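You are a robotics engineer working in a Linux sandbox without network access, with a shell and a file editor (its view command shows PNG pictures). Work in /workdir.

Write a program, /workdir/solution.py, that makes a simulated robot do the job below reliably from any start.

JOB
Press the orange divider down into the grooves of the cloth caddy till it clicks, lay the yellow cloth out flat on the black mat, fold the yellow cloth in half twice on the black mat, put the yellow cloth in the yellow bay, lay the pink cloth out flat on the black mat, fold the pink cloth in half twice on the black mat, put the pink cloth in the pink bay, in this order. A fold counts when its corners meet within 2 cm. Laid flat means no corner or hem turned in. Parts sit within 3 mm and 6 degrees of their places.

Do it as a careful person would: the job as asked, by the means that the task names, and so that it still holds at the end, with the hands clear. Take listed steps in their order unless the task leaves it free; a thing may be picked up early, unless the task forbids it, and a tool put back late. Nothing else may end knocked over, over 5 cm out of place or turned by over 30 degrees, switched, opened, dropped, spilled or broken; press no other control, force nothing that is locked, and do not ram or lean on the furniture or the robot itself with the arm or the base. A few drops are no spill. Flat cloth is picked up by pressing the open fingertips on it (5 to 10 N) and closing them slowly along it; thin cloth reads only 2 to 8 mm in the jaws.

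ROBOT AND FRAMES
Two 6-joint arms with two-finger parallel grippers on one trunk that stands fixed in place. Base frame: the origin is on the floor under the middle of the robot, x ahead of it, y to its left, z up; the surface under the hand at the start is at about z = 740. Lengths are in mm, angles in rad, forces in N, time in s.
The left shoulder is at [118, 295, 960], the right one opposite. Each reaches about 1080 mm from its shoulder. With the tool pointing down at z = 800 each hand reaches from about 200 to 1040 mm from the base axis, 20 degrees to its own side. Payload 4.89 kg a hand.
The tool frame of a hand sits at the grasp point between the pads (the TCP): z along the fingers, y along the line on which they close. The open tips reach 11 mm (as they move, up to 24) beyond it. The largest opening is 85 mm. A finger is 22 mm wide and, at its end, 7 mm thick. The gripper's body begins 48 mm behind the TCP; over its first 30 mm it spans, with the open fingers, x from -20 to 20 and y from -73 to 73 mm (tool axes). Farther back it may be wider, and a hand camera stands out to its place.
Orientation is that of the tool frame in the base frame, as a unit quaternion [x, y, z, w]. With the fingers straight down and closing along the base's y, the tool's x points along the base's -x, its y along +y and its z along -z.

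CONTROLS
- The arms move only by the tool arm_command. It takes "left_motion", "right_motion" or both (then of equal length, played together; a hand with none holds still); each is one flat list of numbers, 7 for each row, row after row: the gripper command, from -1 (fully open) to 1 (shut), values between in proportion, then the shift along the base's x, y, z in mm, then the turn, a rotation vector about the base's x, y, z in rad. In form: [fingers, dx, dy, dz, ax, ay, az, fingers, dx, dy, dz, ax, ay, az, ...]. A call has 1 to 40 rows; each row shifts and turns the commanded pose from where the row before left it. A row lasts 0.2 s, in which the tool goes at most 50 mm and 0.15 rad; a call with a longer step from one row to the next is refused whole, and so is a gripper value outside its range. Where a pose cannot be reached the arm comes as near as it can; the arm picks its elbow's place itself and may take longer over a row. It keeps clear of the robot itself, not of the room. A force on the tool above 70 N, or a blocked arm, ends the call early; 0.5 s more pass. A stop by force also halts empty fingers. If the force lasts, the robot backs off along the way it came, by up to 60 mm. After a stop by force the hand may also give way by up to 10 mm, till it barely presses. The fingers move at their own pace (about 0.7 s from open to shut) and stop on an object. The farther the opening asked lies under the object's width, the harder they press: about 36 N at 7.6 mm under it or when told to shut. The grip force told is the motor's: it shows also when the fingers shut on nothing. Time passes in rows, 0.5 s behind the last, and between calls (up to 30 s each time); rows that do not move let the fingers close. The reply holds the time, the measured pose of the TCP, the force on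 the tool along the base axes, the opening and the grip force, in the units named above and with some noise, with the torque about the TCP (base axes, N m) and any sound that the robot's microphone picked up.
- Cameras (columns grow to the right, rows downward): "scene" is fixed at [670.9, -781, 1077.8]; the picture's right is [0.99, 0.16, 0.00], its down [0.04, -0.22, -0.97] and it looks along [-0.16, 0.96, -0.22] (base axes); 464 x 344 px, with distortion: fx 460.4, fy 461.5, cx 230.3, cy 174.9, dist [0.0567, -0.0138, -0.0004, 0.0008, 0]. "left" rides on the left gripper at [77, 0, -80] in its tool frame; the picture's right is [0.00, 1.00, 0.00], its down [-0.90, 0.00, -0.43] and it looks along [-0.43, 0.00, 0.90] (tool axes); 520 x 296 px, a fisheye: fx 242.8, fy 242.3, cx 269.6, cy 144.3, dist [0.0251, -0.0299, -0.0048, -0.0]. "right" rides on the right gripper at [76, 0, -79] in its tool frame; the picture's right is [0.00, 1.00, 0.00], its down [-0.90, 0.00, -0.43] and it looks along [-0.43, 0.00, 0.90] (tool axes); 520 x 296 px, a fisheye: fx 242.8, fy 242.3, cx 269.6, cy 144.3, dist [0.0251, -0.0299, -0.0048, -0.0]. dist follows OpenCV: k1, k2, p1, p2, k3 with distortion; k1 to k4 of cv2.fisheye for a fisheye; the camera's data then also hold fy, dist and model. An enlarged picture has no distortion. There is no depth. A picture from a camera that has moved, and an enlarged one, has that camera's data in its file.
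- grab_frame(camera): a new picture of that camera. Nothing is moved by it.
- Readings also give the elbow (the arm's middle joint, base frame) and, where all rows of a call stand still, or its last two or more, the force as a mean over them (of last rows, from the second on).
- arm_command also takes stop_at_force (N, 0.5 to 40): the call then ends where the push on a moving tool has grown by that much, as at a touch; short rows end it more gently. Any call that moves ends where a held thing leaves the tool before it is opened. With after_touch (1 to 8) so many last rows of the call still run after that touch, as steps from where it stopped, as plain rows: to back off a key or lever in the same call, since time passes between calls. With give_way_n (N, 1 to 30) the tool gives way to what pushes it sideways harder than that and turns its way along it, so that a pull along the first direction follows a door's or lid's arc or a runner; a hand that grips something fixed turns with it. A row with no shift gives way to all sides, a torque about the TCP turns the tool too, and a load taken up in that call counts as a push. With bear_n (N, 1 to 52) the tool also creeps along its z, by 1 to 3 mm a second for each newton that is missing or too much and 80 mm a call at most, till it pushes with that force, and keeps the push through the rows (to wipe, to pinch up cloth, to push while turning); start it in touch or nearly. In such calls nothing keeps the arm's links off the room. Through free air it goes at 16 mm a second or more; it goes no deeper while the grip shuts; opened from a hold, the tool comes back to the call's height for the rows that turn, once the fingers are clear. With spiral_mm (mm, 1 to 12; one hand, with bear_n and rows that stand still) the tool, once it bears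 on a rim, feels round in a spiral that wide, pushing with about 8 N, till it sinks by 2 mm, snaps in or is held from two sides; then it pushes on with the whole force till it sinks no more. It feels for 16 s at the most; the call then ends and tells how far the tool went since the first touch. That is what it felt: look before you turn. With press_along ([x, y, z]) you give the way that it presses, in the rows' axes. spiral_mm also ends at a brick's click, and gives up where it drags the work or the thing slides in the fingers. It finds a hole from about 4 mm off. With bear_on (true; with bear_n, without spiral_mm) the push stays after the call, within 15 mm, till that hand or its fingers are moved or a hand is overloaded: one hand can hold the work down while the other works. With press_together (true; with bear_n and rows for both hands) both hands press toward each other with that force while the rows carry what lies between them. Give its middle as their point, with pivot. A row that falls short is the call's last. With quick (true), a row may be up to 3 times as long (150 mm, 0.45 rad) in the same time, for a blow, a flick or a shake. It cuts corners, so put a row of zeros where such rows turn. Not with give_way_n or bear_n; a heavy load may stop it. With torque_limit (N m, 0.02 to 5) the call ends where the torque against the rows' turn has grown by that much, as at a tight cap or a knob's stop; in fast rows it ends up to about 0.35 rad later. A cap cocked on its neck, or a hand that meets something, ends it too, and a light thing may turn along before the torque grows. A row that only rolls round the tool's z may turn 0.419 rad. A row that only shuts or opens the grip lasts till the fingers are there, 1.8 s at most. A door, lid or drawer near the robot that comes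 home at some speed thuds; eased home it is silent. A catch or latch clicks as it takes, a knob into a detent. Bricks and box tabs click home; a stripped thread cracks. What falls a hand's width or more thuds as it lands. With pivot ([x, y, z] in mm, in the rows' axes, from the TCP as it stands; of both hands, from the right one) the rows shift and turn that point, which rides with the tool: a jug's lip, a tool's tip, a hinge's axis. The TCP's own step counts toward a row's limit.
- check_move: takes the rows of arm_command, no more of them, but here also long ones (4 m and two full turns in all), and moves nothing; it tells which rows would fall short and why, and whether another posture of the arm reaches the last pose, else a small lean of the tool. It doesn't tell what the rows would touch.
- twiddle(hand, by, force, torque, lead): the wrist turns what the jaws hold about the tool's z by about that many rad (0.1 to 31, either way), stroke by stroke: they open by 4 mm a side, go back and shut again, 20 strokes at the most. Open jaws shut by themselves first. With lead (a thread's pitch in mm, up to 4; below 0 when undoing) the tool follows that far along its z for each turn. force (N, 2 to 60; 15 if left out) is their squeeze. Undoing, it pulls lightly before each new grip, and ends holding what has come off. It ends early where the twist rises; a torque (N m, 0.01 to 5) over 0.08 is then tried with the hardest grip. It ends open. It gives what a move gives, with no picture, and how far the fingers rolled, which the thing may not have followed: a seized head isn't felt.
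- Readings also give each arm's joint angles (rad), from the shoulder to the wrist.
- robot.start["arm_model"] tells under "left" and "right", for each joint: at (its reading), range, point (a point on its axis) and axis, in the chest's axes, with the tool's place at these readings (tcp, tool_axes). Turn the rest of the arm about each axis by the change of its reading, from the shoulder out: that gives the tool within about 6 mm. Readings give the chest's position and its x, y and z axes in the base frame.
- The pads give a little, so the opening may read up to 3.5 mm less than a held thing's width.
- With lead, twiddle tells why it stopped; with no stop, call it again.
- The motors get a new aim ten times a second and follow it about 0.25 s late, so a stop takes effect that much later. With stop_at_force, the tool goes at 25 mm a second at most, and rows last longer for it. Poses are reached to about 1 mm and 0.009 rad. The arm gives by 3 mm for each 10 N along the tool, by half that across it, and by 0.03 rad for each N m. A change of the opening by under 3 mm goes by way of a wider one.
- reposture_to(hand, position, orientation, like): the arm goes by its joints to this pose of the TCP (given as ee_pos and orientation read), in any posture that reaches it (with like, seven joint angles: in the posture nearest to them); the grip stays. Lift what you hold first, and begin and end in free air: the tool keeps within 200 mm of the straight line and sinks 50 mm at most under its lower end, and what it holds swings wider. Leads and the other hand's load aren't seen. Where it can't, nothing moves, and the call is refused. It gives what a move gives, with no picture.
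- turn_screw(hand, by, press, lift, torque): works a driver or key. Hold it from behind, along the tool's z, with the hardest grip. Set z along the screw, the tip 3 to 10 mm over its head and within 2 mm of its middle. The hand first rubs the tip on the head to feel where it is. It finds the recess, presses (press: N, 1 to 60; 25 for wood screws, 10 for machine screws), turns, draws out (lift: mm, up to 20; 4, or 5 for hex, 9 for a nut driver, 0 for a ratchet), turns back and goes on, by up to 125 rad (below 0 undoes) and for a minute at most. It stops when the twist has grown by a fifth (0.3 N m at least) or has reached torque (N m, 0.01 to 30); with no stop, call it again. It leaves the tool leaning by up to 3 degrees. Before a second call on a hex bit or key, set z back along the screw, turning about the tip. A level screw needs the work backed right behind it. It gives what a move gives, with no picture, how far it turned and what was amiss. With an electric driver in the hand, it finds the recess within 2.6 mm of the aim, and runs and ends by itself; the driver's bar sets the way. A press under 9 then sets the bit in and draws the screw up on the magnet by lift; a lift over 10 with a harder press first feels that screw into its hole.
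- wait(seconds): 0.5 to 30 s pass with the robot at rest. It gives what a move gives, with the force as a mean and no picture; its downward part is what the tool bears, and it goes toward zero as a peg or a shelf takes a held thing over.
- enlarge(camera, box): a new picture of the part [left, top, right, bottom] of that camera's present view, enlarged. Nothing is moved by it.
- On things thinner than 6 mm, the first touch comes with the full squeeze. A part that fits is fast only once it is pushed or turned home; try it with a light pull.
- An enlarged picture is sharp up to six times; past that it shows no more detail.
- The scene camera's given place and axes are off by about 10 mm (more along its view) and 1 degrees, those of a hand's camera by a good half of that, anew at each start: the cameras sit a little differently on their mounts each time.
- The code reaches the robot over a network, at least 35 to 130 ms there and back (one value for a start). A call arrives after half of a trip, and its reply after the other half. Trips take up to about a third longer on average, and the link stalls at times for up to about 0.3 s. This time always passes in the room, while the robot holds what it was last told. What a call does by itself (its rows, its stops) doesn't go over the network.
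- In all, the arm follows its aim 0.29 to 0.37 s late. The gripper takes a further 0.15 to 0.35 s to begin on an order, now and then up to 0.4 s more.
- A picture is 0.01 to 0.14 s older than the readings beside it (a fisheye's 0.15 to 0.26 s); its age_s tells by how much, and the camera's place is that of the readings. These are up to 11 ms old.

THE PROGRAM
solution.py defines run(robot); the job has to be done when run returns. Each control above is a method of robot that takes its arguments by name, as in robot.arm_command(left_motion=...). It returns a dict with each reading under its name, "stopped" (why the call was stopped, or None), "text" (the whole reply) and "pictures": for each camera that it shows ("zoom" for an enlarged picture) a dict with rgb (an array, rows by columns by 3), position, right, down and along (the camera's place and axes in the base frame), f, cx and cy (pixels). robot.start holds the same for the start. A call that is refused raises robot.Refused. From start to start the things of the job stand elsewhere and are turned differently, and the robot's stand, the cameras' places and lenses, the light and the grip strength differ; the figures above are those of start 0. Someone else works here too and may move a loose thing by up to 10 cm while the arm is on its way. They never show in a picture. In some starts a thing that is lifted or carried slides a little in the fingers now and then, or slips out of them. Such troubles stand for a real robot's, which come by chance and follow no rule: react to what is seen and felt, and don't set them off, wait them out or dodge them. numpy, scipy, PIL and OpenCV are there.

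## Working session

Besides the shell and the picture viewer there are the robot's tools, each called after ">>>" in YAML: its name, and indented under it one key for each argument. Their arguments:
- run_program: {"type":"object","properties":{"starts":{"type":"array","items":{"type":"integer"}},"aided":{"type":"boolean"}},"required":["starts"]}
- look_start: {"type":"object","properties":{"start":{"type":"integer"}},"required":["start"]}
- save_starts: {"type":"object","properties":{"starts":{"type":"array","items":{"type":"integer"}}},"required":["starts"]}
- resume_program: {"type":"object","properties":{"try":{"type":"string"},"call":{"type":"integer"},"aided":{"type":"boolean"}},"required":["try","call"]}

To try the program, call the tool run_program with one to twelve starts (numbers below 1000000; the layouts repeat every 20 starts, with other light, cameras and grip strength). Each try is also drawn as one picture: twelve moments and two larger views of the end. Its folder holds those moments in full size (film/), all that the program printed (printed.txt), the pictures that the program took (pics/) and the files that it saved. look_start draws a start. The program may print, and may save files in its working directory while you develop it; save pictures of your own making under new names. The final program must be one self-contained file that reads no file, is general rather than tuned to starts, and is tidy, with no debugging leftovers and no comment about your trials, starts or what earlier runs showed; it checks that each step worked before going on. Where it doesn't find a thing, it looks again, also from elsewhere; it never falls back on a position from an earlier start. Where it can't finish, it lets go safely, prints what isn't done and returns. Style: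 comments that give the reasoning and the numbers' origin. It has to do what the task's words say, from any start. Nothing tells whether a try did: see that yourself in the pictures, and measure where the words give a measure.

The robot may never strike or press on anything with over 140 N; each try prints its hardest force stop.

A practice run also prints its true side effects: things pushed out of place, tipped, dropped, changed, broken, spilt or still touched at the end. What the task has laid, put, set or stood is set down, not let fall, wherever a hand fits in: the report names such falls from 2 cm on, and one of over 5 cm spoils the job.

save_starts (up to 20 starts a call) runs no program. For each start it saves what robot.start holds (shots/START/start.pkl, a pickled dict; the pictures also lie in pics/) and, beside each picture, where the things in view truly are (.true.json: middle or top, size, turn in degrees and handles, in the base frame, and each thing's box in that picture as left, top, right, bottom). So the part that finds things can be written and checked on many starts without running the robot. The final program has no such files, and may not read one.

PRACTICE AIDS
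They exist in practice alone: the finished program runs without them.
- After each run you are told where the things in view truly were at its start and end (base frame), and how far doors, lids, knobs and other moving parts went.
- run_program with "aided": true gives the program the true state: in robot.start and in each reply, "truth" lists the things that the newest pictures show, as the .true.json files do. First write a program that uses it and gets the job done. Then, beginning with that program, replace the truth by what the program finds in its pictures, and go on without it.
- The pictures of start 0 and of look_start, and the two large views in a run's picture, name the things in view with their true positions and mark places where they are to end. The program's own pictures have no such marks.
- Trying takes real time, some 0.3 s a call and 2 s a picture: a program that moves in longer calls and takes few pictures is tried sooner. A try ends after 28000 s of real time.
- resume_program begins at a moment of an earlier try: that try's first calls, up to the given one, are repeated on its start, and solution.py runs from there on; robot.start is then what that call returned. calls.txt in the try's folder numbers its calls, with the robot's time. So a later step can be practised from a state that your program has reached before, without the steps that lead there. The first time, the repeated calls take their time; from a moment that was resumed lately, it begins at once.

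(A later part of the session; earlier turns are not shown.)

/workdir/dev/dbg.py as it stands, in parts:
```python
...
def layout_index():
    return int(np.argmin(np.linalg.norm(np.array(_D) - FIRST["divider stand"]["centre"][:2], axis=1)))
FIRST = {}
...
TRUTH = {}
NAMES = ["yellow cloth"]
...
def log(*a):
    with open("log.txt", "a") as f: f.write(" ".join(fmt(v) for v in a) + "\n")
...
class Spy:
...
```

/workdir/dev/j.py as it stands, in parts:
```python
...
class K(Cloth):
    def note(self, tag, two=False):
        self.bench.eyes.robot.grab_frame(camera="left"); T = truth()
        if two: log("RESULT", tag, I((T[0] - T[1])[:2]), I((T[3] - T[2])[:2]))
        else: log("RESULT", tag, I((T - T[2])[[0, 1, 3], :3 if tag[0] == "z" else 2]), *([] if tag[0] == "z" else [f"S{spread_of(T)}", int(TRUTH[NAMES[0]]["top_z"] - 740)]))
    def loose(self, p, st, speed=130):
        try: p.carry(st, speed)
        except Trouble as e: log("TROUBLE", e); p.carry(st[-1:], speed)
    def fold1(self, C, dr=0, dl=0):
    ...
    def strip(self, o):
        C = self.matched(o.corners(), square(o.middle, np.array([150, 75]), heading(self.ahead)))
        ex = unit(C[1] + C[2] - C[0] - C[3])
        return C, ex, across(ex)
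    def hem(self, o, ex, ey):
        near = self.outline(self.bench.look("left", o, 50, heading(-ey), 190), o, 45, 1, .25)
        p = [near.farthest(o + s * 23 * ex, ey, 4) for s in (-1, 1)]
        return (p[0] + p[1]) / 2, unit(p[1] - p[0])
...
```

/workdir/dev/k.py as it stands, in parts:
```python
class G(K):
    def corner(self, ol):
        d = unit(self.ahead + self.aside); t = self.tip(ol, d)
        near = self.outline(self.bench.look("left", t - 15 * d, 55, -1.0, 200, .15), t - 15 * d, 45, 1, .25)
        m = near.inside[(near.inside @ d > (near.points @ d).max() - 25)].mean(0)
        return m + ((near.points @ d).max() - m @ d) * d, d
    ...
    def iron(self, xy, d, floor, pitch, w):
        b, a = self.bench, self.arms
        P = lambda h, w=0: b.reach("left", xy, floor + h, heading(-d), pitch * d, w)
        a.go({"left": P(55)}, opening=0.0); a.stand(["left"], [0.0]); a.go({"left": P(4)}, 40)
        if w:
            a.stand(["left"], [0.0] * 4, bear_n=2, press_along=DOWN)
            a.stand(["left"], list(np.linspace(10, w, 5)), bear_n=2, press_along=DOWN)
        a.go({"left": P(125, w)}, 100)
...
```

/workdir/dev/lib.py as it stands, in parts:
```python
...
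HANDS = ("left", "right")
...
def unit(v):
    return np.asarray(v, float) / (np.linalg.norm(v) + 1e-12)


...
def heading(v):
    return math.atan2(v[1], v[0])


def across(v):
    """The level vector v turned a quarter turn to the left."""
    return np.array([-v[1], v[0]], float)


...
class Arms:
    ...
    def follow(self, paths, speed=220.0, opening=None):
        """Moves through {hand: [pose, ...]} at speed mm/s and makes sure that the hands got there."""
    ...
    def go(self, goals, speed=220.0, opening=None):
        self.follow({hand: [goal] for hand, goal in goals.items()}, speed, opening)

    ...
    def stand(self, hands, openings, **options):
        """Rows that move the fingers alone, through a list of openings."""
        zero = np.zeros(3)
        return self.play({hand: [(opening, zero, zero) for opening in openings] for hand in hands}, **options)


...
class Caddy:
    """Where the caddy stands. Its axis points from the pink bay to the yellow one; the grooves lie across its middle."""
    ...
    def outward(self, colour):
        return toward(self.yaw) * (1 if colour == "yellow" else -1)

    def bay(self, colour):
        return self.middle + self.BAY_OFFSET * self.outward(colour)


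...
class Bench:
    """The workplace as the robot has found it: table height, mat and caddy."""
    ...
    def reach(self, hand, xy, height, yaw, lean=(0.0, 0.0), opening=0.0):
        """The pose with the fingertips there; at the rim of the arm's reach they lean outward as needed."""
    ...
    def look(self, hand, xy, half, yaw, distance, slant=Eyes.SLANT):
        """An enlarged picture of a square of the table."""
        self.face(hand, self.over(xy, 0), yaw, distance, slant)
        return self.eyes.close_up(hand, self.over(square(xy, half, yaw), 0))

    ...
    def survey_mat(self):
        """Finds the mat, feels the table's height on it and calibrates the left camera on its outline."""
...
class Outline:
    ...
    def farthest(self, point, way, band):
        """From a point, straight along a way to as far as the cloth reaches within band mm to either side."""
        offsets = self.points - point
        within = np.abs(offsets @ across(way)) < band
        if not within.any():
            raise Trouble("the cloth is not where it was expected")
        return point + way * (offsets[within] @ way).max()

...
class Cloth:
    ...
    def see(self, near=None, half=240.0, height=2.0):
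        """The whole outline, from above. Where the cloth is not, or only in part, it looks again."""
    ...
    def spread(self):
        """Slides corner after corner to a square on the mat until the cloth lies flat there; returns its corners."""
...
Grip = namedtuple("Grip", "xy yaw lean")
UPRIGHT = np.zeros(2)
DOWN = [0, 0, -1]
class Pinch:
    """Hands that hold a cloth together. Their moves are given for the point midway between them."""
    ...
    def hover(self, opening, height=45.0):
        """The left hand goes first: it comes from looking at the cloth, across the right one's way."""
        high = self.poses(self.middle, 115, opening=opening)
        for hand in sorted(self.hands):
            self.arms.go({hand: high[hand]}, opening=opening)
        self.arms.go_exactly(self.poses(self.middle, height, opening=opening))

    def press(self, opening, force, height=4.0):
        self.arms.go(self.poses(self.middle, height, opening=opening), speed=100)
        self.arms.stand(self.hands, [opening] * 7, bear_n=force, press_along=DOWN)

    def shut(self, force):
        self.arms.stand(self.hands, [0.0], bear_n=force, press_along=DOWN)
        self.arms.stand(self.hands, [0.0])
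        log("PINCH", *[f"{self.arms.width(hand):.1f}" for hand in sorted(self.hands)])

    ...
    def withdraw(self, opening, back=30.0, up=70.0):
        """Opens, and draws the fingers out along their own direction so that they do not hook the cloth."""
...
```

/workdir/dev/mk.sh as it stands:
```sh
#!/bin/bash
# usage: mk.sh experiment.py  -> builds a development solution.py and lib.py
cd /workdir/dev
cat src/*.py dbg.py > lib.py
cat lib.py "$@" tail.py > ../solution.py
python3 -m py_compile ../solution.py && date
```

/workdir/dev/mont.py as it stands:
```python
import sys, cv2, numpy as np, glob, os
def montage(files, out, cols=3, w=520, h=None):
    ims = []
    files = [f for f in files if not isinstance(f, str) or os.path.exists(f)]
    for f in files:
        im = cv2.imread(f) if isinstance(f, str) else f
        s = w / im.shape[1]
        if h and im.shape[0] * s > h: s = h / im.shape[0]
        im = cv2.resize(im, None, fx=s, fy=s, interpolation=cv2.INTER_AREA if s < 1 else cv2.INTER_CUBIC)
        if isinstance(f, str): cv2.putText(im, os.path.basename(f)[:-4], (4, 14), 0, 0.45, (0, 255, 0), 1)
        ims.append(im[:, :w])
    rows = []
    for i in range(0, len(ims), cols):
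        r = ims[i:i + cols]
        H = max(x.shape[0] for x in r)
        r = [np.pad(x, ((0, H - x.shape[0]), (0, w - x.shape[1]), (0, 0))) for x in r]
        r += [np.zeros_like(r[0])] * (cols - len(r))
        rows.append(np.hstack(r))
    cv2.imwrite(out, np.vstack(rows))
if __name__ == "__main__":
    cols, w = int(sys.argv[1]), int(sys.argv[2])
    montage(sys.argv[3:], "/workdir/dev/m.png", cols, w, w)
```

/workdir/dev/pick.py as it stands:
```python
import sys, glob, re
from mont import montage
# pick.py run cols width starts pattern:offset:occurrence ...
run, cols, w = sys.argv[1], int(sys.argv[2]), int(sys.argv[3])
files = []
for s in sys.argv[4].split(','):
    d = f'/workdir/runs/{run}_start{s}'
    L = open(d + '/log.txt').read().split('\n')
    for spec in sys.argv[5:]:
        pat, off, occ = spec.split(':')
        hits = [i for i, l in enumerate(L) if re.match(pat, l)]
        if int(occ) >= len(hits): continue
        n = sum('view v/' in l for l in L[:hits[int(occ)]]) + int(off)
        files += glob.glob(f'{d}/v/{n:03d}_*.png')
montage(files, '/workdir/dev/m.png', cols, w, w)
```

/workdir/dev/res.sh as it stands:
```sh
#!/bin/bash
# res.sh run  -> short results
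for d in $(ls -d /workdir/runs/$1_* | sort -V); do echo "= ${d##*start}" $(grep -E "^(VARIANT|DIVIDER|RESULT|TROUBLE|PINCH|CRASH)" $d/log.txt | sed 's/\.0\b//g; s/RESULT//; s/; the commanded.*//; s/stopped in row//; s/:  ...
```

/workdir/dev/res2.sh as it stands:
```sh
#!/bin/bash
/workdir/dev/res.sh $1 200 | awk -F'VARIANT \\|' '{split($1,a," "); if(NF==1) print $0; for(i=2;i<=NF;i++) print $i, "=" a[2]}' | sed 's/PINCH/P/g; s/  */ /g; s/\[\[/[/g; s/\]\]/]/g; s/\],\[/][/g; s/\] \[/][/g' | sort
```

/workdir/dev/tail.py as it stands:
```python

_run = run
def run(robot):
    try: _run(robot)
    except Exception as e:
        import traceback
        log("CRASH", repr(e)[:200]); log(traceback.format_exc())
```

```bash
cd /workdir/dev; ./res2.sh 033 | sed -E 's/P [0-9.]+ [0-9.]+ f1/f1/' | cut -c1-330
```

```text
 K0 F0 P0 p flat 4 f1 [-4,8][-3,3] P 3.7 3.9 z [-20,20,4][-13,10,0][4,1,6] f2 [-9,16][-2,5][-4,5] S18 30 p11 [-10,12][-2,5][-4,6] S15 30 P 7.7 z [0,10,-6][2,0,-6][-4,3,10] bay [-17,-13][-12,-14][-4,2] S21 36 [1,-1] =200
 K0 F0 P0 y flat 3 f1 [0,8][-1,1] P 3.9 4.1 z [-30,16,3][-13,13,1][6,8,11] f2 [-7,20][-3,9][-5,6] S21 16 p14 [-9,16][-3,9][-5,6] S18 16 P 6.4 z [4,10,8][5,6,-3][2,3,4] bay [-9,16][-6,9][3,2] S18 37 [1,-1] =200
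 K0 F0 P1 p flat 4 f1 [-3,9][-3,3] P 4.7 4.9 z [-22,20,6][-11,7,-2][6,7,10] f2 [-11,15][0,2][-5,5] S18 28 p10 [-10,14][0,3][-5,5] S17 28 P 6.9 z [-2,1,-7][-3,-4,-13][-2,0,5] bay [-6,-6][-1,-5][-1,3] S11 38 [1,0] =206
 K0 F0 P1 y flat 3 f1 [-2,7][-1,1] P 3.7 4.3 z [-30,12,3][-10,14,-1][2,8,9] f2 [-8,13][-2,4][-6,7] S15 19 p6 [-7,13][-2,4][-6,7] S15 19 P 6.5 z [1,6,-11][1,1,-5][1,3,10] bay [-6,7][1,-2][-4,6] S12 32 [1,0] =206
 K0 F1 P0 p flat 4 f1 [-3,7][-2,1] P 3.8 3.9 z [-19,15,-1][-11,8,-2][7,2,7] f2 [-7,16][0,4][-2,3] S17 25 p14 [-8,10][-1,4][-3,3] S13 25 P 10.1 z [2,7,-8][0,3,-4][-3,2,17] bay [-10,-8][-4,-4][0,4] S15 38 [1,3] =203
 K0 F1 P0 y flat 5 f1 [-7,5][-5,2] P 4.6 4.5 z [-24,18,4][-7,13,-2][2,7,9] f2 [-5,15][2,6][-2,4] S16 16 p11 [-6,10][2,6][-2,4] S12 16 P 6.5 z [1,8,-10][2,2,-4][3,3,9] bay [-12,15][-7,8][4,1] S21 36 [1,3] =203
 K0 F1 P1 p flat 4 f1 [-3,6][-2,2] P 3.8 3.9 z [-13,17,1][-8,9,-1][6,3,7] f2 [-7,15][-3,6][-4,5] S16 16 p12 [-8,14][-5,5][-5,4] S16 15 P 6.5 z [3,7,-10][0,1,-5][2,3,9] bay [-14,-7][-3,1][-7,-4] S15 30 [1,1] =209
 K0 F1 P1 y flat 5 f1 [-4,6][-5,1] P 4.4 2.9 z [-26,16,4][-7,14,-1][7,9,9] f2 [-7,17][1,8][-5,9] S18 28 p9 [-8,16][1,7][-7,8] S18 28 P 5.9 z [3,8,-11][5,4,-3][4,3,10] bay [-9,18][-2,10][-1,9] S20 35 [1,1] =209
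 K1 F0 P0 p flat 4 f1 [-3,7][-2,0] P 3.8 4.1 z [-18,18,1][-8,12,-1][5,7,10] f2 [-7,12][-1,0][-8,6] S14 24 p6 [-7,10][-1,0][-8,6] S12 24 P 7.2 z [-11,13,-11][-7,3,-4][-10,-6,12] bay [-11,-5][-2,-1][-5,-9] S14 22 [2,0] =201
 K1 F0 P0 y flat 3 f1 [-4,4][-3,2] P 3 3.4 z [-30,8,1][-11,11,-2][1,4,6] f2 [-5,12][0,5][-1,3] S13 16 p10 [-6,8][0,5][-1,2] S10 16 P 7.2 z [-10,11,-26][-6,4,-5][-6,-9,10] bay [-10,13][-4,9][1,0] S21 35 [2,0] =201
 K1 F0 P1 p flat 4 f1 [-3,7][-3,3] P 3.5 4.1 z [-18,19,1][-14,8,-3][0,5,7] f2 [-7,15][-1,5][-5,4] S16 15 p12 [-8,14][-2,4][-5,3] S16 15 P 6.8 z [-9,18,-13][-17,5,0][-10,2,8] bay [-16,-5][-5,0][-7,-10] S17 25 [0,0] =147
 K1 F0 P1 y flat 5 f1 [-4,5][-3,0] P 4 4.7 z [-22,13,2][-4,10,0][3,4,9] f2 [-5,15][0,6][-3,2] S16 17 p12 [-5,14][-2,5][-3,2] S15 17 P 8.4 z [-2,12,-18][-9,3,-17][-6,-8,8] bay [-1,11][-6,6][-3,-2] S23 32 [0,0] =147
 K1 F1 P0 p flat 4 f1 [-4,7][-2,2] P 4.6 3.4 z [-23,22,3][-5,12,-1][7,8,8] f2 [-7,17][-2,6][-6,8] S18 31 p9 [-6,15][-1,6][-5,8] S16 31 P 7.7 z [-1,14,-11][-13,0,-5][-6,-12,16] bay [-13,-2][-7,-9][-3,-6] S24 31 [2,1] =204
 K1 F1 P0 y flat 6 f1 [-4,7][-4,3] P 4.8 3.6 z [-26,19,3][-7,16,-1][2,10,8] f2 [-7,16][-1,5][-5,8] S17 17 p9 [-8,11][-1,4][-6,7] S13 17 P 7.4 z [5,7,-18][-9,7,-6][-16,0,7] bay [-6,15][1,2][-8,7] S25 38 [2,1] =204
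 K1 F1 P1 p flat 4 f1 [-3,8][-1,1] P 3.7 5.7 z [-23,16,3][-9,8,0][6,5,9] f2 [-8,14][-3,2][-8,5] S16 24 p11 [-8,13][-4,2][-9,5] S15 24 P 7.1 z [-13,23,-9][-16,14,-2][-13,6,9] bay [-12,-11][-4,-10][-1,-5] S16 46 [1,0] =210
 K1 F1 P1 y flat 3 f1 [-4,7][-3,1] P 3.5 3.7 z [-28,11,2][-7,14,-1][2,5,8] f2 [-8,15][-3,8][-3,5] S17 17 p11 [-8,15][-3,8][-4,5] S17 16 P 7.2 z [-1,23,-14][-15,17,0][-10,8,12] bay [-9,13][-4,8][-3,1] S20 40 [1,0] =210
 K2 F0 P0 p flat 4 f1 [-2,8][-2,1] P 4.4 4.7 z [-17,16,2][-11,9,0][13,8,13] f2 [-7,13][-3,5][-4,4] S14 16 p11 [-7,10][-3,5][-4,4] S12 16 P 6.4 z [-11,19,-19][0,8,-7][2,5,-3] bay [-24,-1][-2,-1][-9,2] S24 28 [2,1] =202
 K2 F0 P0 y flat 3 f1 [-1,9][-1,2] P 4.6 3.2 z [-28,16,4][-9,13,-2][2,10,9] f2 [-7,19][-2,10][-4,6] S20 16 p15 [-7,13][-2,10][-3,6] S15 16 P 6.3 z [-13,9,-14][-3,10,-12][0,8,-3] bay [-4,14][0,10][1,10] S14 28 [2,1] =202
 K2 F0 P1 p flat 4 f1 [-4,6][-2,2] P 4.3 3.4 z [-19,24,4][-9,12,-2][6,8,8] f2 [-10,16][-2,6][-6,8] S19 25 p8 [-11,16][-3,6][-7,8] S19 26 P 6.4 z [-6,20,-13][-2,8,-11][1,9,-4] bay [-25,0][-10,0][-10,-3] S25 36 [0,1] =208
 K2 F0 P1 y flat 5 f1 [-4,7][-3,3] P 4.8 3.6 z [-28,16,-1][-10,13,-4][2,7,6] f2 [-9,19][-2,10][-6,6] S21 16 p12 [-9,18][-3,9][-6,7] S20 16 P 6.4 z [-10,22,-11][-7,9,-11][-2,8,0] bay [-8,24][-5,11][-3,6] S25 24 [0,1] =208
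 K2 F1 P0 p flat 4 f1 [-3,5][-2,0] P 3.6 3.5 z [-20,17,0][-14,8,-2][7,4,8] f2 [-7,14][-4,6][-3,3] S15 16 p11 [-8,11][-4,6][-3,4] S13 16 P 6.1 z [34,-11,-40][3,12,-5][5,7,-3] bay [-15,43][-1,-8][-12,11] S52 46 [1,0] =205
 K2 F1 P0 y flat 3 f1 [-3,5][-2,2] P 4.9 3.6 z [-28,16,4][-9,15,0][2,9,10] f2 [-8,17][-2,8][-6,8] S19 16 p11 [-9,13][-2,8][-6,7] S15 16 P 6.3 z [-10,14,-14][-3,8,-10][-4,10,-1] bay [-1,22][1,12][-3,11] S22 26 [1,0] =205
 K2 F1 P1 p flat 4 f1 [-2,7][-1,0] P 3.5 3.5 z [-20,16,3][-12,9,0][10,6,12] f2 [-8,15][-2,5][-5,5] S17 16 p11 [-8,14][-2,5][-4,5] S16 16 P 6.3 z [-19,22,-24][1,12,-11][-1,8,-4] bay [-45,19][-11,15][-16,14] S49 35 [1,0] =211
 K2 F1 P1 y flat 3 f1 [-1,8][0,0] P 3.6 3.5 z [-33,12,3][-14,13,-1][1,8,8] f2 [-8,19][-1,9][-3,6] S20 17 p13 [-8,18][-2,8][-3,6] S19 17 P 7 z [-9,21,-11][-6,10,-9][0,8,-4] bay [-16,34][-7,9][42,20] S59 35 [1,0] =211
```

```bash
cd /workdir/dev; python3 pick.py 033 4 300 200,203,206,209 "RESULT bay:0:0" "RESULT bay:0:1"; grep -A12 -m1 "RESULT f2" ../runs/033_start206/log.txt | cut -c1-130
```

```text
RESULT f2 [[-8, 13], [-2, 4], [-6, 7]] S15 19
    #178 [280s real 500] L n=5 p=[699.0, 328.8, 814.6] F=[-0.6, -0.2, -0.2] w=0.2 g=17.7  
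    #179 [280s real 501] L n=1 p=[699.0, 328.8, 814.7] F=[-0.03, -0.2, 0.0] w=0.2 g=17.6  
    #180 [282s real 503] L n=3 p=[698.8, 329.0, 767.5] F=[-0.3, 0.3, 0.4] w=0.2 g=17.6  
    #181 [283s real 507]  
    #182 [284s real 510] L n=1 p=[698.0, 329.0, 767.5] F=[0.1, 0.0, -0.4] w=0.2 g=18.1  
    #183 [286s real 516] L n=5 p=[698.0, 328.9, 765.3] F=[-0.91, -0.04, 4.91] w=0.2 g=17.6  
    #184 [287s real 521]  
    #185 [288s real 525] L n=1 p=[698.3, 326.7, 765.2] F=[-0.2, 1.8, 6.1] w=0.2 g=17.5  
    #186 [289s real 530]  
    #187 [291s real 533] L n=3 p=[697.2, 326.1, 852.8] F=[0.3, -0.3, -0.7] w=0.2 g=17.8  
    #188 [292s real 535] L n=4 p=[666.1, 245.8, 992.2] F=[0.3, -0.5, 0.4] w=85.2 g=0.1  
    #189 [294s real 536]  
```

View /workdir/dev/m.png

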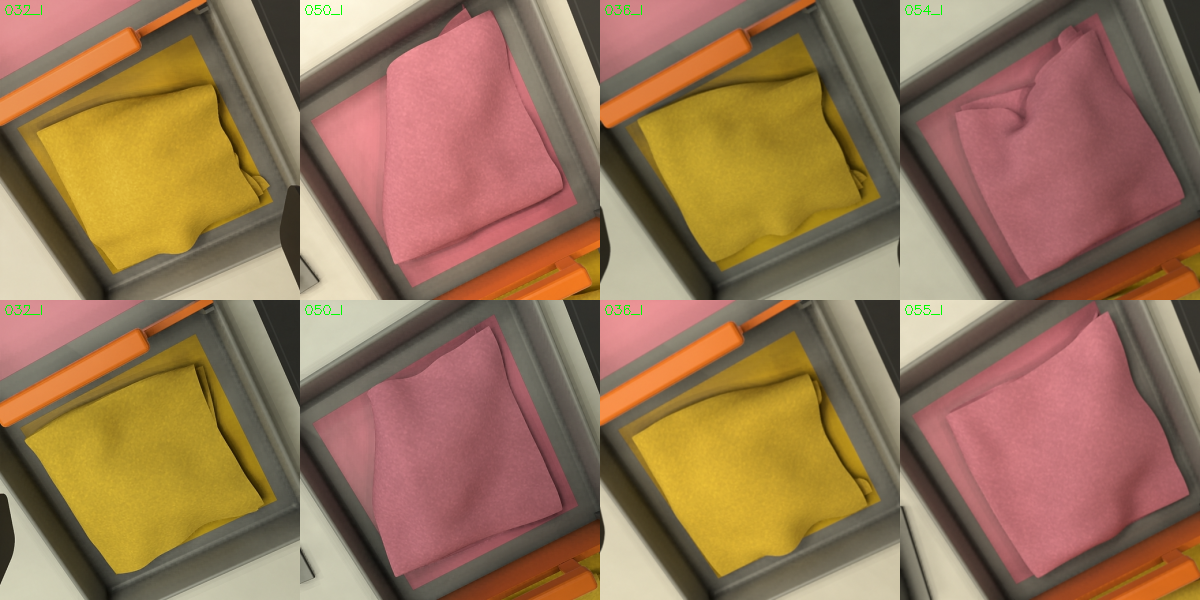

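```bash
cd /workdir/dev; cat > m2.py <<'EOF'
class N(G):
    def trim(self, ol, xr, xl, r, w0, w1, move=None):
        a = self.arms
        C, ex, ey = self.strip(ol); c = (C[0] + C[1]) / 2
        p = Pinch(self.bench, {h: Grip(ol.farthest(c + x * ex, -ey, 10) + r * ey, heading(ex), UPRIGHT) for h, x in (("right", xr), ("left", xl))}); m = p.middle
        p.hover(w0, 30); p.press(w0, 5, 3)
        if move is None:
            a.stand(HANDS, [w1], bear_n=5, press_along=DOWN); a.stand(HANDS, [w1] * 3, bear_n=5, press_along=DOWN); p.withdraw(w1)
        else:
            p.shut(5); self.loose(p, [(m, 6), (m - move * ey, 6)], 40); p.withdraw(22)
        ol = self.see(ol.middle, 180); self.note("tr", 1)
        return ol
    def fold2(self, ol, drift=0, ahead=0, high=0, inset=13, slack=0, lean=0, yaw=0, pyaw=0):
        a, b = self.arms, self.bench
        C, ex, ey = self.strip(ol)
        c, o = ol.farthest((C[0] + C[1]) / 2, -ey, 25), ol.farthest((C[2] + C[3]) / 2, ey, 25)
        o, hx = self.hem(o, ex, ey); hy = across(hx)
        p = Pinch(b, {"left": Grip(o - 9.2 * hy, heading(-hy), -.5 * hy), "right": Grip(c + inset * ey, heading(ey) + pyaw, .1 * ey)})
        p.hover(40, 30); p.press(40, 7); p.shut(7); m = p.middle
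        def P(d, h, k=0, u=1, y=0):
            L, R = p.grips["left"], p.grips["right"]
            return {"left": b.reach("left", L.xy + (d + k * ahead / 2) * ex + (y - u * slack) * ey, h + (h > 20) * u * high / 2, L.yaw + u * yaw, L.lean + .7 * k * ex + u * lean * ey),
                    "right": b.reach("right", R.xy + (d - k * ahead / 2) * ex + y * ey, h - (h > 20) * u * high / 2, R.yaw + u * yaw, R.lean + .4 * k * ex)}
        def run(st, v=130):
            try: a.follow({h: [s[h] for s in st] for h in HANDS}, v)
            except Trouble as e: log("TROUBLE", e); a.go(st[-1], v)
        y0 = min(0, -drift)
        run([P(0, 80, 0, .5), P(32, 165, y=y0), P(97, 165, y=y0)]); self.note("z")
        run([P(30, 110, .3, y=y0 + .5 * drift), P(-70, 26, 1, y=y0 + drift), P(-118, 10, 1, y=y0 + drift)], 100)
        p.withdraw(26)
        ol = self.see(m - 60 * ex, 130, 4); self.note("f2")
        return ol
    def bay3(self, ol, s=22, pitch=0, x0=-62, w=34, path=((.25, .8), (.6, .5), (.87, .22))):
        b, a, cad = self.bench, self.arms, self.bench.caddy
        t, d = self.corner(ol); length = 201 - s
        p = Pinch(b, {"left": Grip(t - s * d, heading(-d), UPRIGHT)}); m = p.middle
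        p.hover(85); p.press(85, 9, 4); p.shut(9); ln = lambda f, v: {"left": f * pitch * v}
        self.loose(p, [(m - .06 * length * d, .3 * length), (m - .25 * length * d, .7 * length, ln(.6, d)), (m - .6 * length * d, length + 20, ln(1, d)), (m - .7 * length * d, length + 80, ln(1, d))])
        c = cad.bay(self.colour); e = unit(self.aside + cad.outward(self.colour))
        q = Pinch(b, {"left": Grip(c, heading(-e), UPRIGHT)}); x1 = 110 - s
        self.loose(q, [(*st, ln(1, e)) for st in [(c + 220 * self.aside, length + 80), (c, length + 80), (c + x0 * e, length + 30), (c + x0 * e, length)]])
        X = lambda f: c + (x0 + f * (x1 - x0)) * e
        self.loose(q, [(X(f), h * length, ln(h, e)) for f, h in path] + [(X(1), 8)], 80)
        q.withdraw(w, 35, 30); self.iron(c + 86 * e, e, 4, 0, 0)
        b.look("left", c, 110, -.5, 300, .05); self.note("bay"); log("RESULT", TRUTH[NAMES[0]]["lies_open"])
        b.look("left", c + 85 * e, 55, -.5, 200, .05)
def quick(robot):
    robot = Spy(robot); NAMES[:] = []
    b = Bench(robot); b.survey_mat(); b.caddy = Caddy([730., 0], 0.0)
    return b, layout_index()
EOF
cat > e25.py <<'EOF'
TR = [None, (-85, 85, 35, 32, 14), (-85, 85, 35, 32, 0, 0), (-85, 85, 25, 26, 0, 4), (-85, 85, 60, 32, 12), (-125, 35, 35, 32, 10), (-85, 85, 22, 32, 12),
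      (-125, 35, 30, 28, 0, 0), (-85, 85, 110, 32, 12), (-125, 125, 30, 28, 0, 6), (-85, 85, 5, 10, 10), None]
KN = [dict(drift=25), dict(drift=-25), dict(ahead=24), dict(ahead=-24), dict(high=12), dict(high=-12), dict(inset=21), dict(slack=8), dict(lean=.35), dict(lean=-.25), dict(yaw=.15), dict(yaw=-.15)]
CA = [dict(w=24), dict(pitch=.6, x0=-75), dict(pitch=-.3, x0=-50), dict(x0=-75, path=((.45, .8), (.8, .5), (.97, .22)))]
def run(robot):
    b, k = quick(robot)
    for n, colour in enumerate(("yellow", "pink")):
        NAMES[:] = [colour + " cloth"]
        kn, ca = (k + 5 * n) % 12, (k + n) % 4
        log("VARIANT |", f"T{k:02d} N{kn:02d} C{ca}", colour[0])
        f = N(b, colour)
        ol = f.fold1(f.spread())
        if TR[k]: ol = f.trim(ol, *TR[k])
        f.bay3(f.fold2(ol, **KN[kn]), **CA[ca])
EOF
grep -c "divider stand" ../runs/033_start201/v/00[1-8]_*.pkl | tr '\n' ' ' | sed 's/[^ ]*\///g'
sed -i 's/FIRST\["divider stand"\]/FIRST["handled divider"]/' dbg.py; ./mk.sh j.py k.py m2.py e25.py
```

```text
001_l.pkl:0 002_r.pkl:0 003_l.pkl:1 004_l.pkl:1 005_l.pkl:1 006_l.pkl:1 007_l.pkl:1 008_l.pkl:1 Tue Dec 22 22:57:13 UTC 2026
```

>>> run_program:
  starts: [220,221,222,223,224,225,226,227,228,229,230,231]
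  aided: true

```text
start 220: the program ran to its end; ended at 588 s after 404 calls; force stops 1, the hardest at 70 N; side effects: none; picture: runs/034_start220/film.png
truly, at the start (base frame, mm): handled divider middle [620.0, -181.0, 788.0], turned 3.0 degrees; yellow cloth middle [630.0, 671.0, 755.0], its own corners [[554.0, 775.0, 747.0], [554.0, 568.0, 744.0], [705.0, 582.0, 741.0], [712.0, 776.0, 741.0]], 36% lying open; black mat top [730.0, 330.0, 740.0], turned 90.0 degrees; yellow bay top [828.0, 0.0, 744.0], turned 90.0 degrees; pink cloth middle [831.0, 671.0, 754.0], its own corners [[723.0, 769.0, 743.0], [744.0, 578.0, 741.0], [887.0, 573.0, 741.0], [900.0, 764.0, 741.0]], 37% lying open; pink bay top [632.0, 0.0, 744.0], turned 90.0 degrees; cloth caddy middle [730.0, 0.0, 760.0], turned -90.0 degrees; divider stand middle [620.0, -181.0, 751.0], turned 3.0 degrees; silicone spacer middle [380.0, -305.0, 749.0], turned -90.0 degrees
truly, at the end (base frame, mm): handled divider middle [620.0, -181.0, 788.0], turned 3.0 degrees; yellow cloth middle [833.0, -5.0, 749.0], its own corners [[913.0, 50.0, 745.0], [910.0, 61.0, 750.0], [911.0, 56.0, 752.0], [904.0, 62.0, 757.0]], 26% lying open; black mat top [730.0, 330.0, 740.0], turned 90.0 degrees; yellow bay top [828.0, 0.0, 744.0], turned 90.0 degrees; pink cloth middle [631.0, 2.0, 749.0], its own corners [[558.0, 77.0, 747.0], [564.0, 78.0, 747.0], [568.0, 79.0, 747.0], [561.0, 73.0, 751.0]], 26% lying open; pink bay top [632.0, 0.0, 744.0], turned 90.0 degrees; cloth caddy middle [730.0, 0.0, 760.0], turned -90.0 degrees; divider stand middle [620.0, -181.0, 751.0], turned 3.0 degrees; silicone spacer middle [380.0, -305.0, 749.0], turned -90.0 degrees; silicone spacer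 middle [392.0, -355.0, 749.0], turned -90.0 degrees; carriage plate middle [540.0, -370.0, 762.0], turned -90.0 degrees; silicone spacer middle [380.0, -405.0, 749.0], turned -90.0 degrees; silicone spacer middle [392.0, -455.0, 749.0], turned -90.0 degrees; belt clamp middle [380.0, -530.0, 749.0], turned -96.0 degrees

start 221: the program ran to its end; ended at 172 s after 120 calls; force stops 0; side effects: none; picture: runs/034_start221/film.png
truly, at the start (base frame, mm): handled divider middle [673.0, -190.0, 788.0], turned 20.0 degrees; yellow cloth middle [630.0, 671.0, 755.0], its own corners [[554.0, 775.0, 747.0], [554.0, 568.0, 744.0], [705.0, 582.0, 741.0], [712.0, 776.0, 741.0]], 36% lying open; black mat top [730.0, 330.0, 740.0], turned 90.0 degrees; yellow bay top [828.0, 0.0, 744.0], turned 90.0 degrees; pink cloth middle [831.0, 671.0, 754.0], its own corners [[723.0, 769.0, 743.0], [744.0, 578.0, 741.0], [887.0, 573.0, 741.0], [900.0, 764.0, 741.0]], 37% lying open; pink bay top [632.0, 0.0, 744.0], turned 90.0 degrees; cloth caddy middle [730.0, 0.0, 760.0], turned -90.0 degrees; divider stand middle [673.0, -190.0, 751.0], turned 20.0 degrees
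truly, at the end (base frame, mm): handled divider middle [673.0, -190.0, 788.0], turned 20.0 degrees; yellow cloth middle [698.0, 245.0, 742.0], its own corners [[540.0, 316.0, 748.0], [543.0, 310.0, 741.0], [843.0, 318.0, 741.0], [843.0, 321.0, 743.0]], 52% lying open; black mat top [730.0, 330.0, 740.0], turned 90.0 degrees; yellow bay top [828.0, 0.0, 744.0], turned 90.0 degrees; pink cloth middle [831.0, 670.0, 754.0], its own corners [[723.0, 769.0, 743.0], [747.0, 572.0, 741.0], [887.0, 573.0, 741.0], [900.0, 764.0, 741.0]], 38% lying open; pink bay top [632.0, 0.0, 744.0], turned 90.0 degrees; cloth caddy middle [730.0, 0.0, 760.0], turned -90.0 degrees; divider stand middle [673.0, -190.0, 751.0], turned 20.0 degrees

start 222: the program ran to its end; ended at 157 s after 110 calls; force stops 0; side effects: none; picture: runs/034_start222/film.png
truly, at the start (base frame, mm): handled divider middle [620.0, -191.0, 788.0], turned 12.0 degrees; yellow cloth middle [630.0, 671.0, 755.0], its own corners [[554.0, 775.0, 747.0], [554.0, 568.0, 744.0], [705.0, 582.0, 741.0], [712.0, 776.0, 741.0]], 36% lying open; black mat top [730.0, 330.0, 740.0], turned 90.0 degrees; yellow bay top [828.0, 0.0, 744.0], turned 90.0 degrees; pink cloth middle [831.0, 671.0, 754.0], its own corners [[723.0, 769.0, 743.0], [744.0, 578.0, 741.0], [887.0, 573.0, 741.0], [900.0, 764.0, 741.0]], 37% lying open; pink bay top [632.0, 0.0, 744.0], turned 90.0 degrees; cloth caddy middle [730.0, 0.0, 760.0], turned -90.0 degrees; divider stand middle [620.0, -191.0, 751.0], turned 12.0 degrees
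truly, at the end (base frame, mm): handled divider middle [620.0, -191.0, 788.0], turned 12.0 degrees; yellow cloth middle [702.0, 245.0, 742.0], its own corners [[544.0, 312.0, 750.0], [544.0, 303.0, 741.0], [846.0, 322.0, 741.0], [846.0, 323.0, 743.0]], 52% lying open; black mat top [730.0, 330.0, 740.0], turned 90.0 degrees; yellow bay top [828.0, 0.0, 744.0], turned 90.0 degrees; pink cloth middle [831.0, 670.0, 754.0], its own corners [[723.0, 769.0, 743.0], [747.0, 572.0, 741.0], [887.0, 573.0, 741.0], [900.0, 764.0, 741.0]], 38% lying open; pink bay top [632.0, 0.0, 744.0], turned 90.0 degrees; cloth caddy middle [730.0, 0.0, 760.0], turned -90.0 degrees; divider stand middle [620.0, -191.0, 751.0], turned 12.0 degrees

start 223: the program ran to its end; ended at 182 s after 124 calls; force stops 0; side effects: none; picture: runs/034_start223/film.png
truly, at the start (base frame, mm): handled divider middle [780.0, -194.0, 788.0], turned 11.0 degrees; yellow cloth middle [630.0, 671.0, 755.0], its own corners [[554.0, 775.0, 747.0], [554.0, 568.0, 744.0], [705.0, 582.0, 741.0], [712.0, 776.0, 741.0]], 36% lying open; black mat top [730.0, 330.0, 740.0], turned 90.0 degrees; yellow bay top [828.0, 0.0, 744.0], turned 90.0 degrees; pink cloth middle [831.0, 671.0, 754.0], its own corners [[723.0, 769.0, 743.0], [744.0, 578.0, 741.0], [887.0, 573.0, 741.0], [900.0, 764.0, 741.0]], 37% lying open; pink bay top [632.0, 0.0, 744.0], turned 90.0 degrees; cloth caddy middle [730.0, 0.0, 760.0], turned -90.0 degrees; divider stand middle [780.0, -194.0, 751.0], turned 11.0 degrees
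truly, at the end (base frame, mm): handled divider middle [780.0, -194.0, 788.0], turned 11.0 degrees; yellow cloth middle [702.0, 244.0, 742.0], its own corners [[545.0, 317.0, 747.0], [546.0, 309.0, 741.0], [848.0, 317.0, 741.0], [848.0, 317.0, 743.0]], 52% lying open; black mat top [730.0, 330.0, 740.0], turned 90.0 degrees; yellow bay top [828.0, 0.0, 744.0], turned 90.0 degrees; pink cloth middle [831.0, 670.0, 754.0], its own corners [[723.0, 769.0, 743.0], [747.0, 572.0, 741.0], [887.0, 573.0, 741.0], [900.0, 764.0, 741.0]], 38% lying open; pink bay top [632.0, 0.0, 744.0], turned 90.0 degrees; cloth caddy middle [730.0, 0.0, 760.0], turned -90.0 degrees; divider stand middle [780.0, -194.0, 751.0], turned 11.0 degrees

start 224: the program ran to its end; ended at 158 s after 113 calls; force stops 0; side effects: none; picture: runs/034_start224/film.png
truly, at the start (base frame, mm): handled divider middle [726.0, -195.0, 788.0], turned -13.0 degrees; yellow cloth middle [630.0, 671.0, 755.0], its own corners [[554.0, 775.0, 747.0], [554.0, 568.0, 744.0], [705.0, 582.0, 741.0], [712.0, 776.0, 741.0]], 36% lying open; black mat top [730.0, 330.0, 740.0], turned 90.0 degrees; yellow bay top [828.0, 0.0, 744.0], turned 90.0 degrees; pink cloth middle [831.0, 671.0, 754.0], its own corners [[723.0, 769.0, 743.0], [744.0, 578.0, 741.0], [887.0, 573.0, 741.0], [900.0, 764.0, 741.0]], 37% lying open; pink bay top [632.0, 0.0, 744.0], turned 90.0 degrees; cloth caddy middle [730.0, 0.0, 760.0], turned -90.0 degrees; divider stand middle [726.0, -195.0, 751.0], turned -13.0 degrees; silicone spacer middle [380.0, -305.0, 749.0], turned -90.0 degrees; carriage plate middle [540.0, -370.0, 762.0], turned -90.0 degrees
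truly, at the end (base frame, mm): handled divider middle [726.0, -195.0, 788.0], turned -13.0 degrees; yellow cloth middle [700.0, 245.0, 742.0], its own corners [[542.0, 315.0, 749.0], [544.0, 308.0, 741.0], [847.0, 318.0, 741.0], [845.0, 320.0, 742.0]], 52% lying open; black mat top [730.0, 330.0, 740.0], turned 90.0 degrees; yellow bay top [828.0, 0.0, 744.0], turned 90.0 degrees; pink cloth middle [831.0, 670.0, 754.0], its own corners [[723.0, 769.0, 743.0], [747.0, 573.0, 741.0], [887.0, 573.0, 741.0], [900.0, 764.0, 741.0]], 38% lying open; pink bay top [632.0, 0.0, 744.0], turned 90.0 degrees; cloth caddy middle [730.0, 0.0, 760.0], turned -90.0 degrees; divider stand middle [726.0, -195.0, 751.0], turned -13.0 degrees

start 225: the program ran to its end; ended at 265 s after 183 calls; force stops 0; side effects: none; picture: runs/034_start225/film.png
truly, at the start (base frame, mm): handled divider middle [632.0, -184.0, 788.0], turned 22.0 degrees; yellow cloth middle [630.0, 671.0, 755.0], its own corners [[554.0, 775.0, 747.0], [554.0, 568.0, 744.0], [705.0, 582.0, 741.0], [712.0, 776.0, 741.0]], 36% lying open; black mat top [730.0, 330.0, 740.0], turned 90.0 degrees; yellow bay top [828.0, 0.0, 744.0], turned 90.0 degrees; pink cloth middle [831.0, 671.0, 754.0], its own corners [[723.0, 769.0, 743.0], [744.0, 578.0, 741.0], [887.0, 573.0, 741.0], [900.0, 764.0, 741.0]], 37% lying open; pink bay top [632.0, 0.0, 744.0], turned 90.0 degrees; cloth caddy middle [730.0, 0.0, 760.0], turned -90.0 degrees; divider stand middle [632.0, -184.0, 751.0], turned 22.0 degrees
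truly, at the end (base frame, mm): handled divider middle [632.0, -184.0, 788.0], turned 22.0 degrees; yellow cloth middle [705.0, 245.0, 742.0], its own corners [[549.0, 322.0, 746.0], [553.0, 316.0, 741.0], [854.0, 311.0, 741.0], [852.0, 314.0, 742.0]], 52% lying open; black mat top [730.0, 330.0, 740.0], turned 90.0 degrees; yellow bay top [828.0, 0.0, 744.0], turned 90.0 degrees; pink cloth middle [831.0, 670.0, 754.0], its own corners [[723.0, 769.0, 743.0], [747.0, 573.0, 741.0], [887.0, 573.0, 741.0], [900.0, 764.0, 741.0]], 38% lying open; pink bay top [632.0, 0.0, 744.0], turned 90.0 degrees; cloth caddy middle [730.0, 0.0, 760.0], turned -90.0 degrees; divider stand middle [632.0, -184.0, 751.0], turned 22.0 degrees

start 226: the program ran to its end; ended at 262 s after 184 calls; force stops 0; side effects: none; picture: runs/034_start226/film.png
truly, at the start (base frame, mm): handled divider middle [607.0, -171.0, 788.0], turned -6.0 degrees; yellow cloth middle [630.0, 671.0, 755.0], its own corners [[554.0, 775.0, 747.0], [554.0, 568.0, 744.0], [705.0, 582.0, 741.0], [712.0, 776.0, 741.0]], 36% lying open; black mat top [730.0, 330.0, 740.0], turned 90.0 degrees; yellow bay top [828.0, 0.0, 744.0], turned 90.0 degrees; pink cloth middle [831.0, 671.0, 754.0], its own corners [[723.0, 769.0, 743.0], [744.0, 578.0, 741.0], [887.0, 573.0, 741.0], [900.0, 764.0, 741.0]], 37% lying open; pink bay top [632.0, 0.0, 744.0], turned 90.0 degrees; cloth caddy middle [730.0, 0.0, 760.0], turned -90.0 degrees; divider stand middle [607.0, -171.0, 751.0], turned -6.0 degrees
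truly, at the end (base frame, mm): handled divider middle [607.0, -171.0, 788.0], turned -6.0 degrees; yellow cloth middle [702.0, 243.0, 742.0], its own corners [[545.0, 321.0, 744.0], [551.0, 315.0, 741.0], [850.0, 308.0, 741.0], [848.0, 311.0, 742.0]], 52% lying open; black mat top [730.0, 330.0, 740.0], turned 90.0 degrees; yellow bay top [828.0, 0.0, 744.0], turned 90.0 degrees; pink cloth middle [831.0, 670.0, 754.0], its own corners [[723.0, 769.0, 743.0], [747.0, 573.0, 741.0], [887.0, 573.0, 741.0], [900.0, 764.0, 741.0]], 38% lying open; pink bay top [632.0, 0.0, 744.0], turned 90.0 degrees; cloth caddy middle [730.0, 0.0, 760.0], turned -90.0 degrees; divider stand middle [607.0, -171.0, 751.0], turned -6.0 degrees

start 227: the program ran to its end; ended at 159 s after 111 calls; force stops 0; side effects: none; picture: runs/034_start227/film.png
truly, at the start (base frame, mm): handled divider middle [612.0, -170.0, 788.0], turned 1.0 degrees; yellow cloth middle [630.0, 671.0, 755.0], its own corners [[554.0, 775.0, 747.0], [554.0, 568.0, 744.0], [705.0, 582.0, 741.0], [712.0, 776.0, 741.0]], 36% lying open; black mat top [730.0, 330.0, 740.0], turned 90.0 degrees; yellow bay top [828.0, 0.0, 744.0], turned 90.0 degrees; pink cloth middle [831.0, 671.0, 754.0], its own corners [[723.0, 769.0, 743.0], [744.0, 578.0, 741.0], [887.0, 573.0, 741.0], [900.0, 764.0, 741.0]], 37% lying open; pink bay top [632.0, 0.0, 744.0], turned 90.0 degrees; cloth caddy middle [730.0, 0.0, 760.0], turned -90.0 degrees; divider stand middle [612.0, -170.0, 751.0], turned 1.0 degrees; silicone spacer middle [380.0, -305.0, 749.0], turned -90.0 degrees
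truly, at the end (base frame, mm): handled divider middle [612.0, -170.0, 788.0], turned 1.0 degrees; yellow cloth middle [701.0, 244.0, 742.0], its own corners [[542.0, 310.0, 749.0], [544.0, 303.0, 741.0], [846.0, 320.0, 741.0], [844.0, 321.0, 742.0]], 52% lying open; black mat top [730.0, 330.0, 740.0], turned 90.0 degrees; yellow bay top [828.0, 0.0, 744.0], turned 90.0 degrees; pink cloth middle [831.0, 670.0, 754.0], its own corners [[723.0, 769.0, 743.0], [747.0, 572.0, 741.0], [887.0, 573.0, 741.0], [900.0, 764.0, 741.0]], 38% lying open; pink bay top [632.0, 0.0, 744.0], turned 90.0 degrees; cloth caddy middle [730.0, 0.0, 760.0], turned -90.0 degrees; divider stand middle [612.0, -170.0, 751.0], turned 1.0 degrees

start 228: the program ran to its end; ended at 230 s after 172 calls; force stops 0; side effects: none; picture: runs/034_start228/film.png
truly, at the start (base frame, mm): handled divider middle [648.0, -204.0, 788.0], turned -6.0 degrees; yellow cloth middle [630.0, 671.0, 755.0], its own corners [[554.0, 775.0, 747.0], [554.0, 568.0, 744.0], [705.0, 582.0, 741.0], [712.0, 776.0, 741.0]], 36% lying open; black mat top [730.0, 330.0, 740.0], turned 90.0 degrees; yellow bay top [828.0, 0.0, 744.0], turned 90.0 degrees; pink cloth middle [831.0, 671.0, 754.0], its own corners [[723.0, 769.0, 743.0], [744.0, 578.0, 741.0], [887.0, 573.0, 741.0], [900.0, 764.0, 741.0]], 37% lying open; pink bay top [632.0, 0.0, 744.0], turned 90.0 degrees; cloth caddy middle [730.0, 0.0, 760.0], turned -90.0 degrees; divider stand middle [648.0, -204.0, 751.0], turned -6.0 degrees; silicone spacer middle [380.0, -305.0, 749.0], turned -90.0 degrees; carriage plate middle [540.0, -370.0, 762.0], turned -90.0 degrees
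truly, at the end (base frame, mm): handled divider middle [648.0, -204.0, 788.0], turned -6.0 degrees; yellow cloth middle [704.0, 244.0, 742.0], its own corners [[547.0, 318.0, 744.0], [550.0, 310.0, 741.0], [852.0, 314.0, 741.0], [851.0, 315.0, 742.0]], 53% lying open; black mat top [730.0, 330.0, 740.0], turned 90.0 degrees; yellow bay top [828.0, 0.0, 744.0], turned 90.0 degrees; pink cloth middle [831.0, 670.0, 754.0], its own corners [[723.0, 769.0, 743.0], [747.0, 572.0, 741.0], [887.0, 573.0, 741.0], [900.0, 764.0, 741.0]], 38% lying open; pink bay top [632.0, 0.0, 744.0], turned 90.0 degrees; cloth caddy middle [730.0, 0.0, 760.0], turned -90.0 degrees

start 229: the program ran to its end; ended at 647 s after 417 calls; force stops 0; side effects: none; picture: runs/034_start229/film.png
truly, at the start (base frame, mm): handled divider middle [644.0, -168.0, 788.0], turned -18.0 degrees; yellow cloth middle [630.0, 671.0, 755.0], its own corners [[554.0, 775.0, 747.0], [554.0, 568.0, 744.0], [705.0, 582.0, 741.0], [712.0, 776.0, 741.0]], 36% lying open; black mat top [730.0, 330.0, 740.0], turned 90.0 degrees; yellow bay top [828.0, 0.0, 744.0], turned 90.0 degrees; pink cloth middle [831.0, 671.0, 754.0], its own corners [[723.0, 769.0, 743.0], [744.0, 578.0, 741.0], [887.0, 573.0, 741.0], [900.0, 764.0, 741.0]], 37% lying open; pink bay top [632.0, 0.0, 744.0], turned 90.0 degrees; cloth caddy middle [730.0, 0.0, 760.0], turned -90.0 degrees; divider stand middle [644.0, -168.0, 751.0], turned -18.0 degrees
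truly, at the end (base frame, mm): handled divider middle [644.0, -168.0, 788.0], turned -18.0 degrees; yellow cloth middle [828.0, 9.0, 756.0], its own corners [[906.0, 67.0, 745.0], [904.0, 71.0, 746.0], [910.0, 65.0, 750.0], [902.0, 69.0, 756.0]], 21% lying open; black mat top [730.0, 330.0, 740.0], turned 90.0 degrees; yellow bay top [828.0, 0.0, 744.0], turned 90.0 degrees; pink cloth middle [633.0, 5.0, 758.0], its own corners [[550.0, -48.0, 745.0], [542.0, 40.0, 753.0], [545.0, 51.0, 747.0], [577.0, 68.0, 751.0]], 26% lying open; pink bay top [632.0, 0.0, 744.0], turned 90.0 degrees; cloth caddy middle [730.0, 0.0, 760.0], turned -90.0 degrees; divider stand middle [644.0, -168.0, 751.0], turned -18.0 degrees; silicone spacer middle [380.0, -305.0, 749.0], turned -90.0 degrees; silicone spacer middle [392.0, -355.0, 749.0], turned -90.0 degrees; carriage plate middle [540.0, -370.0, 762.0], turned -90.0 degrees; silicone spacer middle [380.0, -405.0, 749.0], turned -90.0 degrees; silicone spacer middle [392.0, -455.0, 749.0], turned -90.0 degrees; belt clamp middle [380.0, -530.0, 749.0], turned -96.0 degrees

start 230: the program ran to its end; ended at 178 s after 123 calls; force stops 0; side effects: none; picture: runs/034_start230/film.png
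truly, at the start (base frame, mm): handled divider middle [707.0, -206.0, 788.0], turned -4.0 degrees; yellow cloth middle [630.0, 671.0, 755.0], its own corners [[554.0, 775.0, 747.0], [554.0, 568.0, 744.0], [705.0, 582.0, 741.0], [712.0, 776.0, 741.0]], 36% lying open; black mat top [730.0, 330.0, 740.0], turned 90.0 degrees; yellow bay top [828.0, 0.0, 744.0], turned 90.0 degrees; pink cloth middle [831.0, 671.0, 754.0], its own corners [[723.0, 769.0, 743.0], [744.0, 578.0, 741.0], [887.0, 573.0, 741.0], [900.0, 764.0, 741.0]], 37% lying open; pink bay top [632.0, 0.0, 744.0], turned 90.0 degrees; cloth caddy middle [730.0, 0.0, 760.0], turned -90.0 degrees; divider stand middle [707.0, -206.0, 751.0], turned -4.0 degrees
truly, at the end (base frame, mm): handled divider middle [707.0, -206.0, 788.0], turned -4.0 degrees; yellow cloth middle [699.0, 247.0, 742.0], its own corners [[542.0, 322.0, 747.0], [547.0, 317.0, 741.0], [849.0, 314.0, 741.0], [845.0, 317.0, 742.0]], 52% lying open; black mat top [730.0, 330.0, 740.0], turned 90.0 degrees; yellow bay top [828.0, 0.0, 744.0], turned 90.0 degrees; pink cloth middle [831.0, 670.0, 754.0], its own corners [[723.0, 769.0, 743.0], [747.0, 572.0, 741.0], [887.0, 573.0, 741.0], [900.0, 764.0, 741.0]], 38% lying open; pink bay top [632.0, 0.0, 744.0], turned 90.0 degrees; cloth caddy middle [730.0, 0.0, 760.0], turned -90.0 degrees; divider stand middle [707.0, -206.0, 751.0], turned -4.0 degrees

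start 231: the program ran to its end; ended at 526 s after 344 calls; force stops 0; side effects: none; picture: runs/034_start231/film.png
truly, at the start (base frame, mm): handled divider middle [750.0, -177.0, 788.0], turned -26.0 degrees; yellow cloth middle [630.0, 671.0, 755.0], its own corners [[554.0, 775.0, 747.0], [554.0, 568.0, 744.0], [705.0, 582.0, 741.0], [712.0, 776.0, 741.0]], 36% lying open; black mat top [730.0, 330.0, 740.0], turned 90.0 degrees; yellow bay top [828.0, 0.0, 744.0], turned 90.0 degrees; pink cloth middle [831.0, 671.0, 754.0], its own corners [[723.0, 769.0, 743.0], [744.0, 578.0, 741.0], [887.0, 573.0, 741.0], [900.0, 764.0, 741.0]], 37% lying open; pink bay top [632.0, 0.0, 744.0], turned 90.0 degrees; cloth caddy middle [730.0, 0.0, 760.0], turned -90.0 degrees
truly, at the end (base frame, mm): handled divider middle [750.0, -177.0, 788.0], turned -26.0 degrees; yellow cloth middle [839.0, 2.0, 755.0], its own corners [[904.0, 47.0, 745.0], [902.0, 67.0, 747.0], [903.0, 61.0, 749.0], [902.0, 71.0, 749.0]], 23% lying open; black mat top [730.0, 330.0, 740.0], turned 90.0 degrees; yellow bay top [828.0, 0.0, 744.0], turned 90.0 degrees; pink cloth middle [634.0, 3.0, 754.0], its own corners [[566.0, 75.0, 752.0], [562.0, 71.0, 753.0], [562.0, 61.0, 752.0], [556.0, 50.0, 747.0]], 22% lying open; pink bay top [632.0, 0.0, 744.0], turned 90.0 degrees; cloth caddy middle [730.0, 0.0, 760.0], turned -90.0 degrees; divider stand middle [750.0, -177.0, 751.0], turned -26.0 degrees; silicone spacer middle [380.0, -305.0, 749.0], turned -90.0 degrees; silicone spacer middle [392.0, -355.0, 749.0], turned -90.0 degrees; carriage plate middle [540.0, -370.0, 762.0], turned -90.0 degrees; silicone spacer middle [380.0, -405.0, 749.0], turned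 -90.0 degrees; silicone spacer middle [392.0, -455.0, 749.0], turned -90.0 degrees; belt clamp middle [380.0, -530.0, 749.0], turned -96.0 degrees
```

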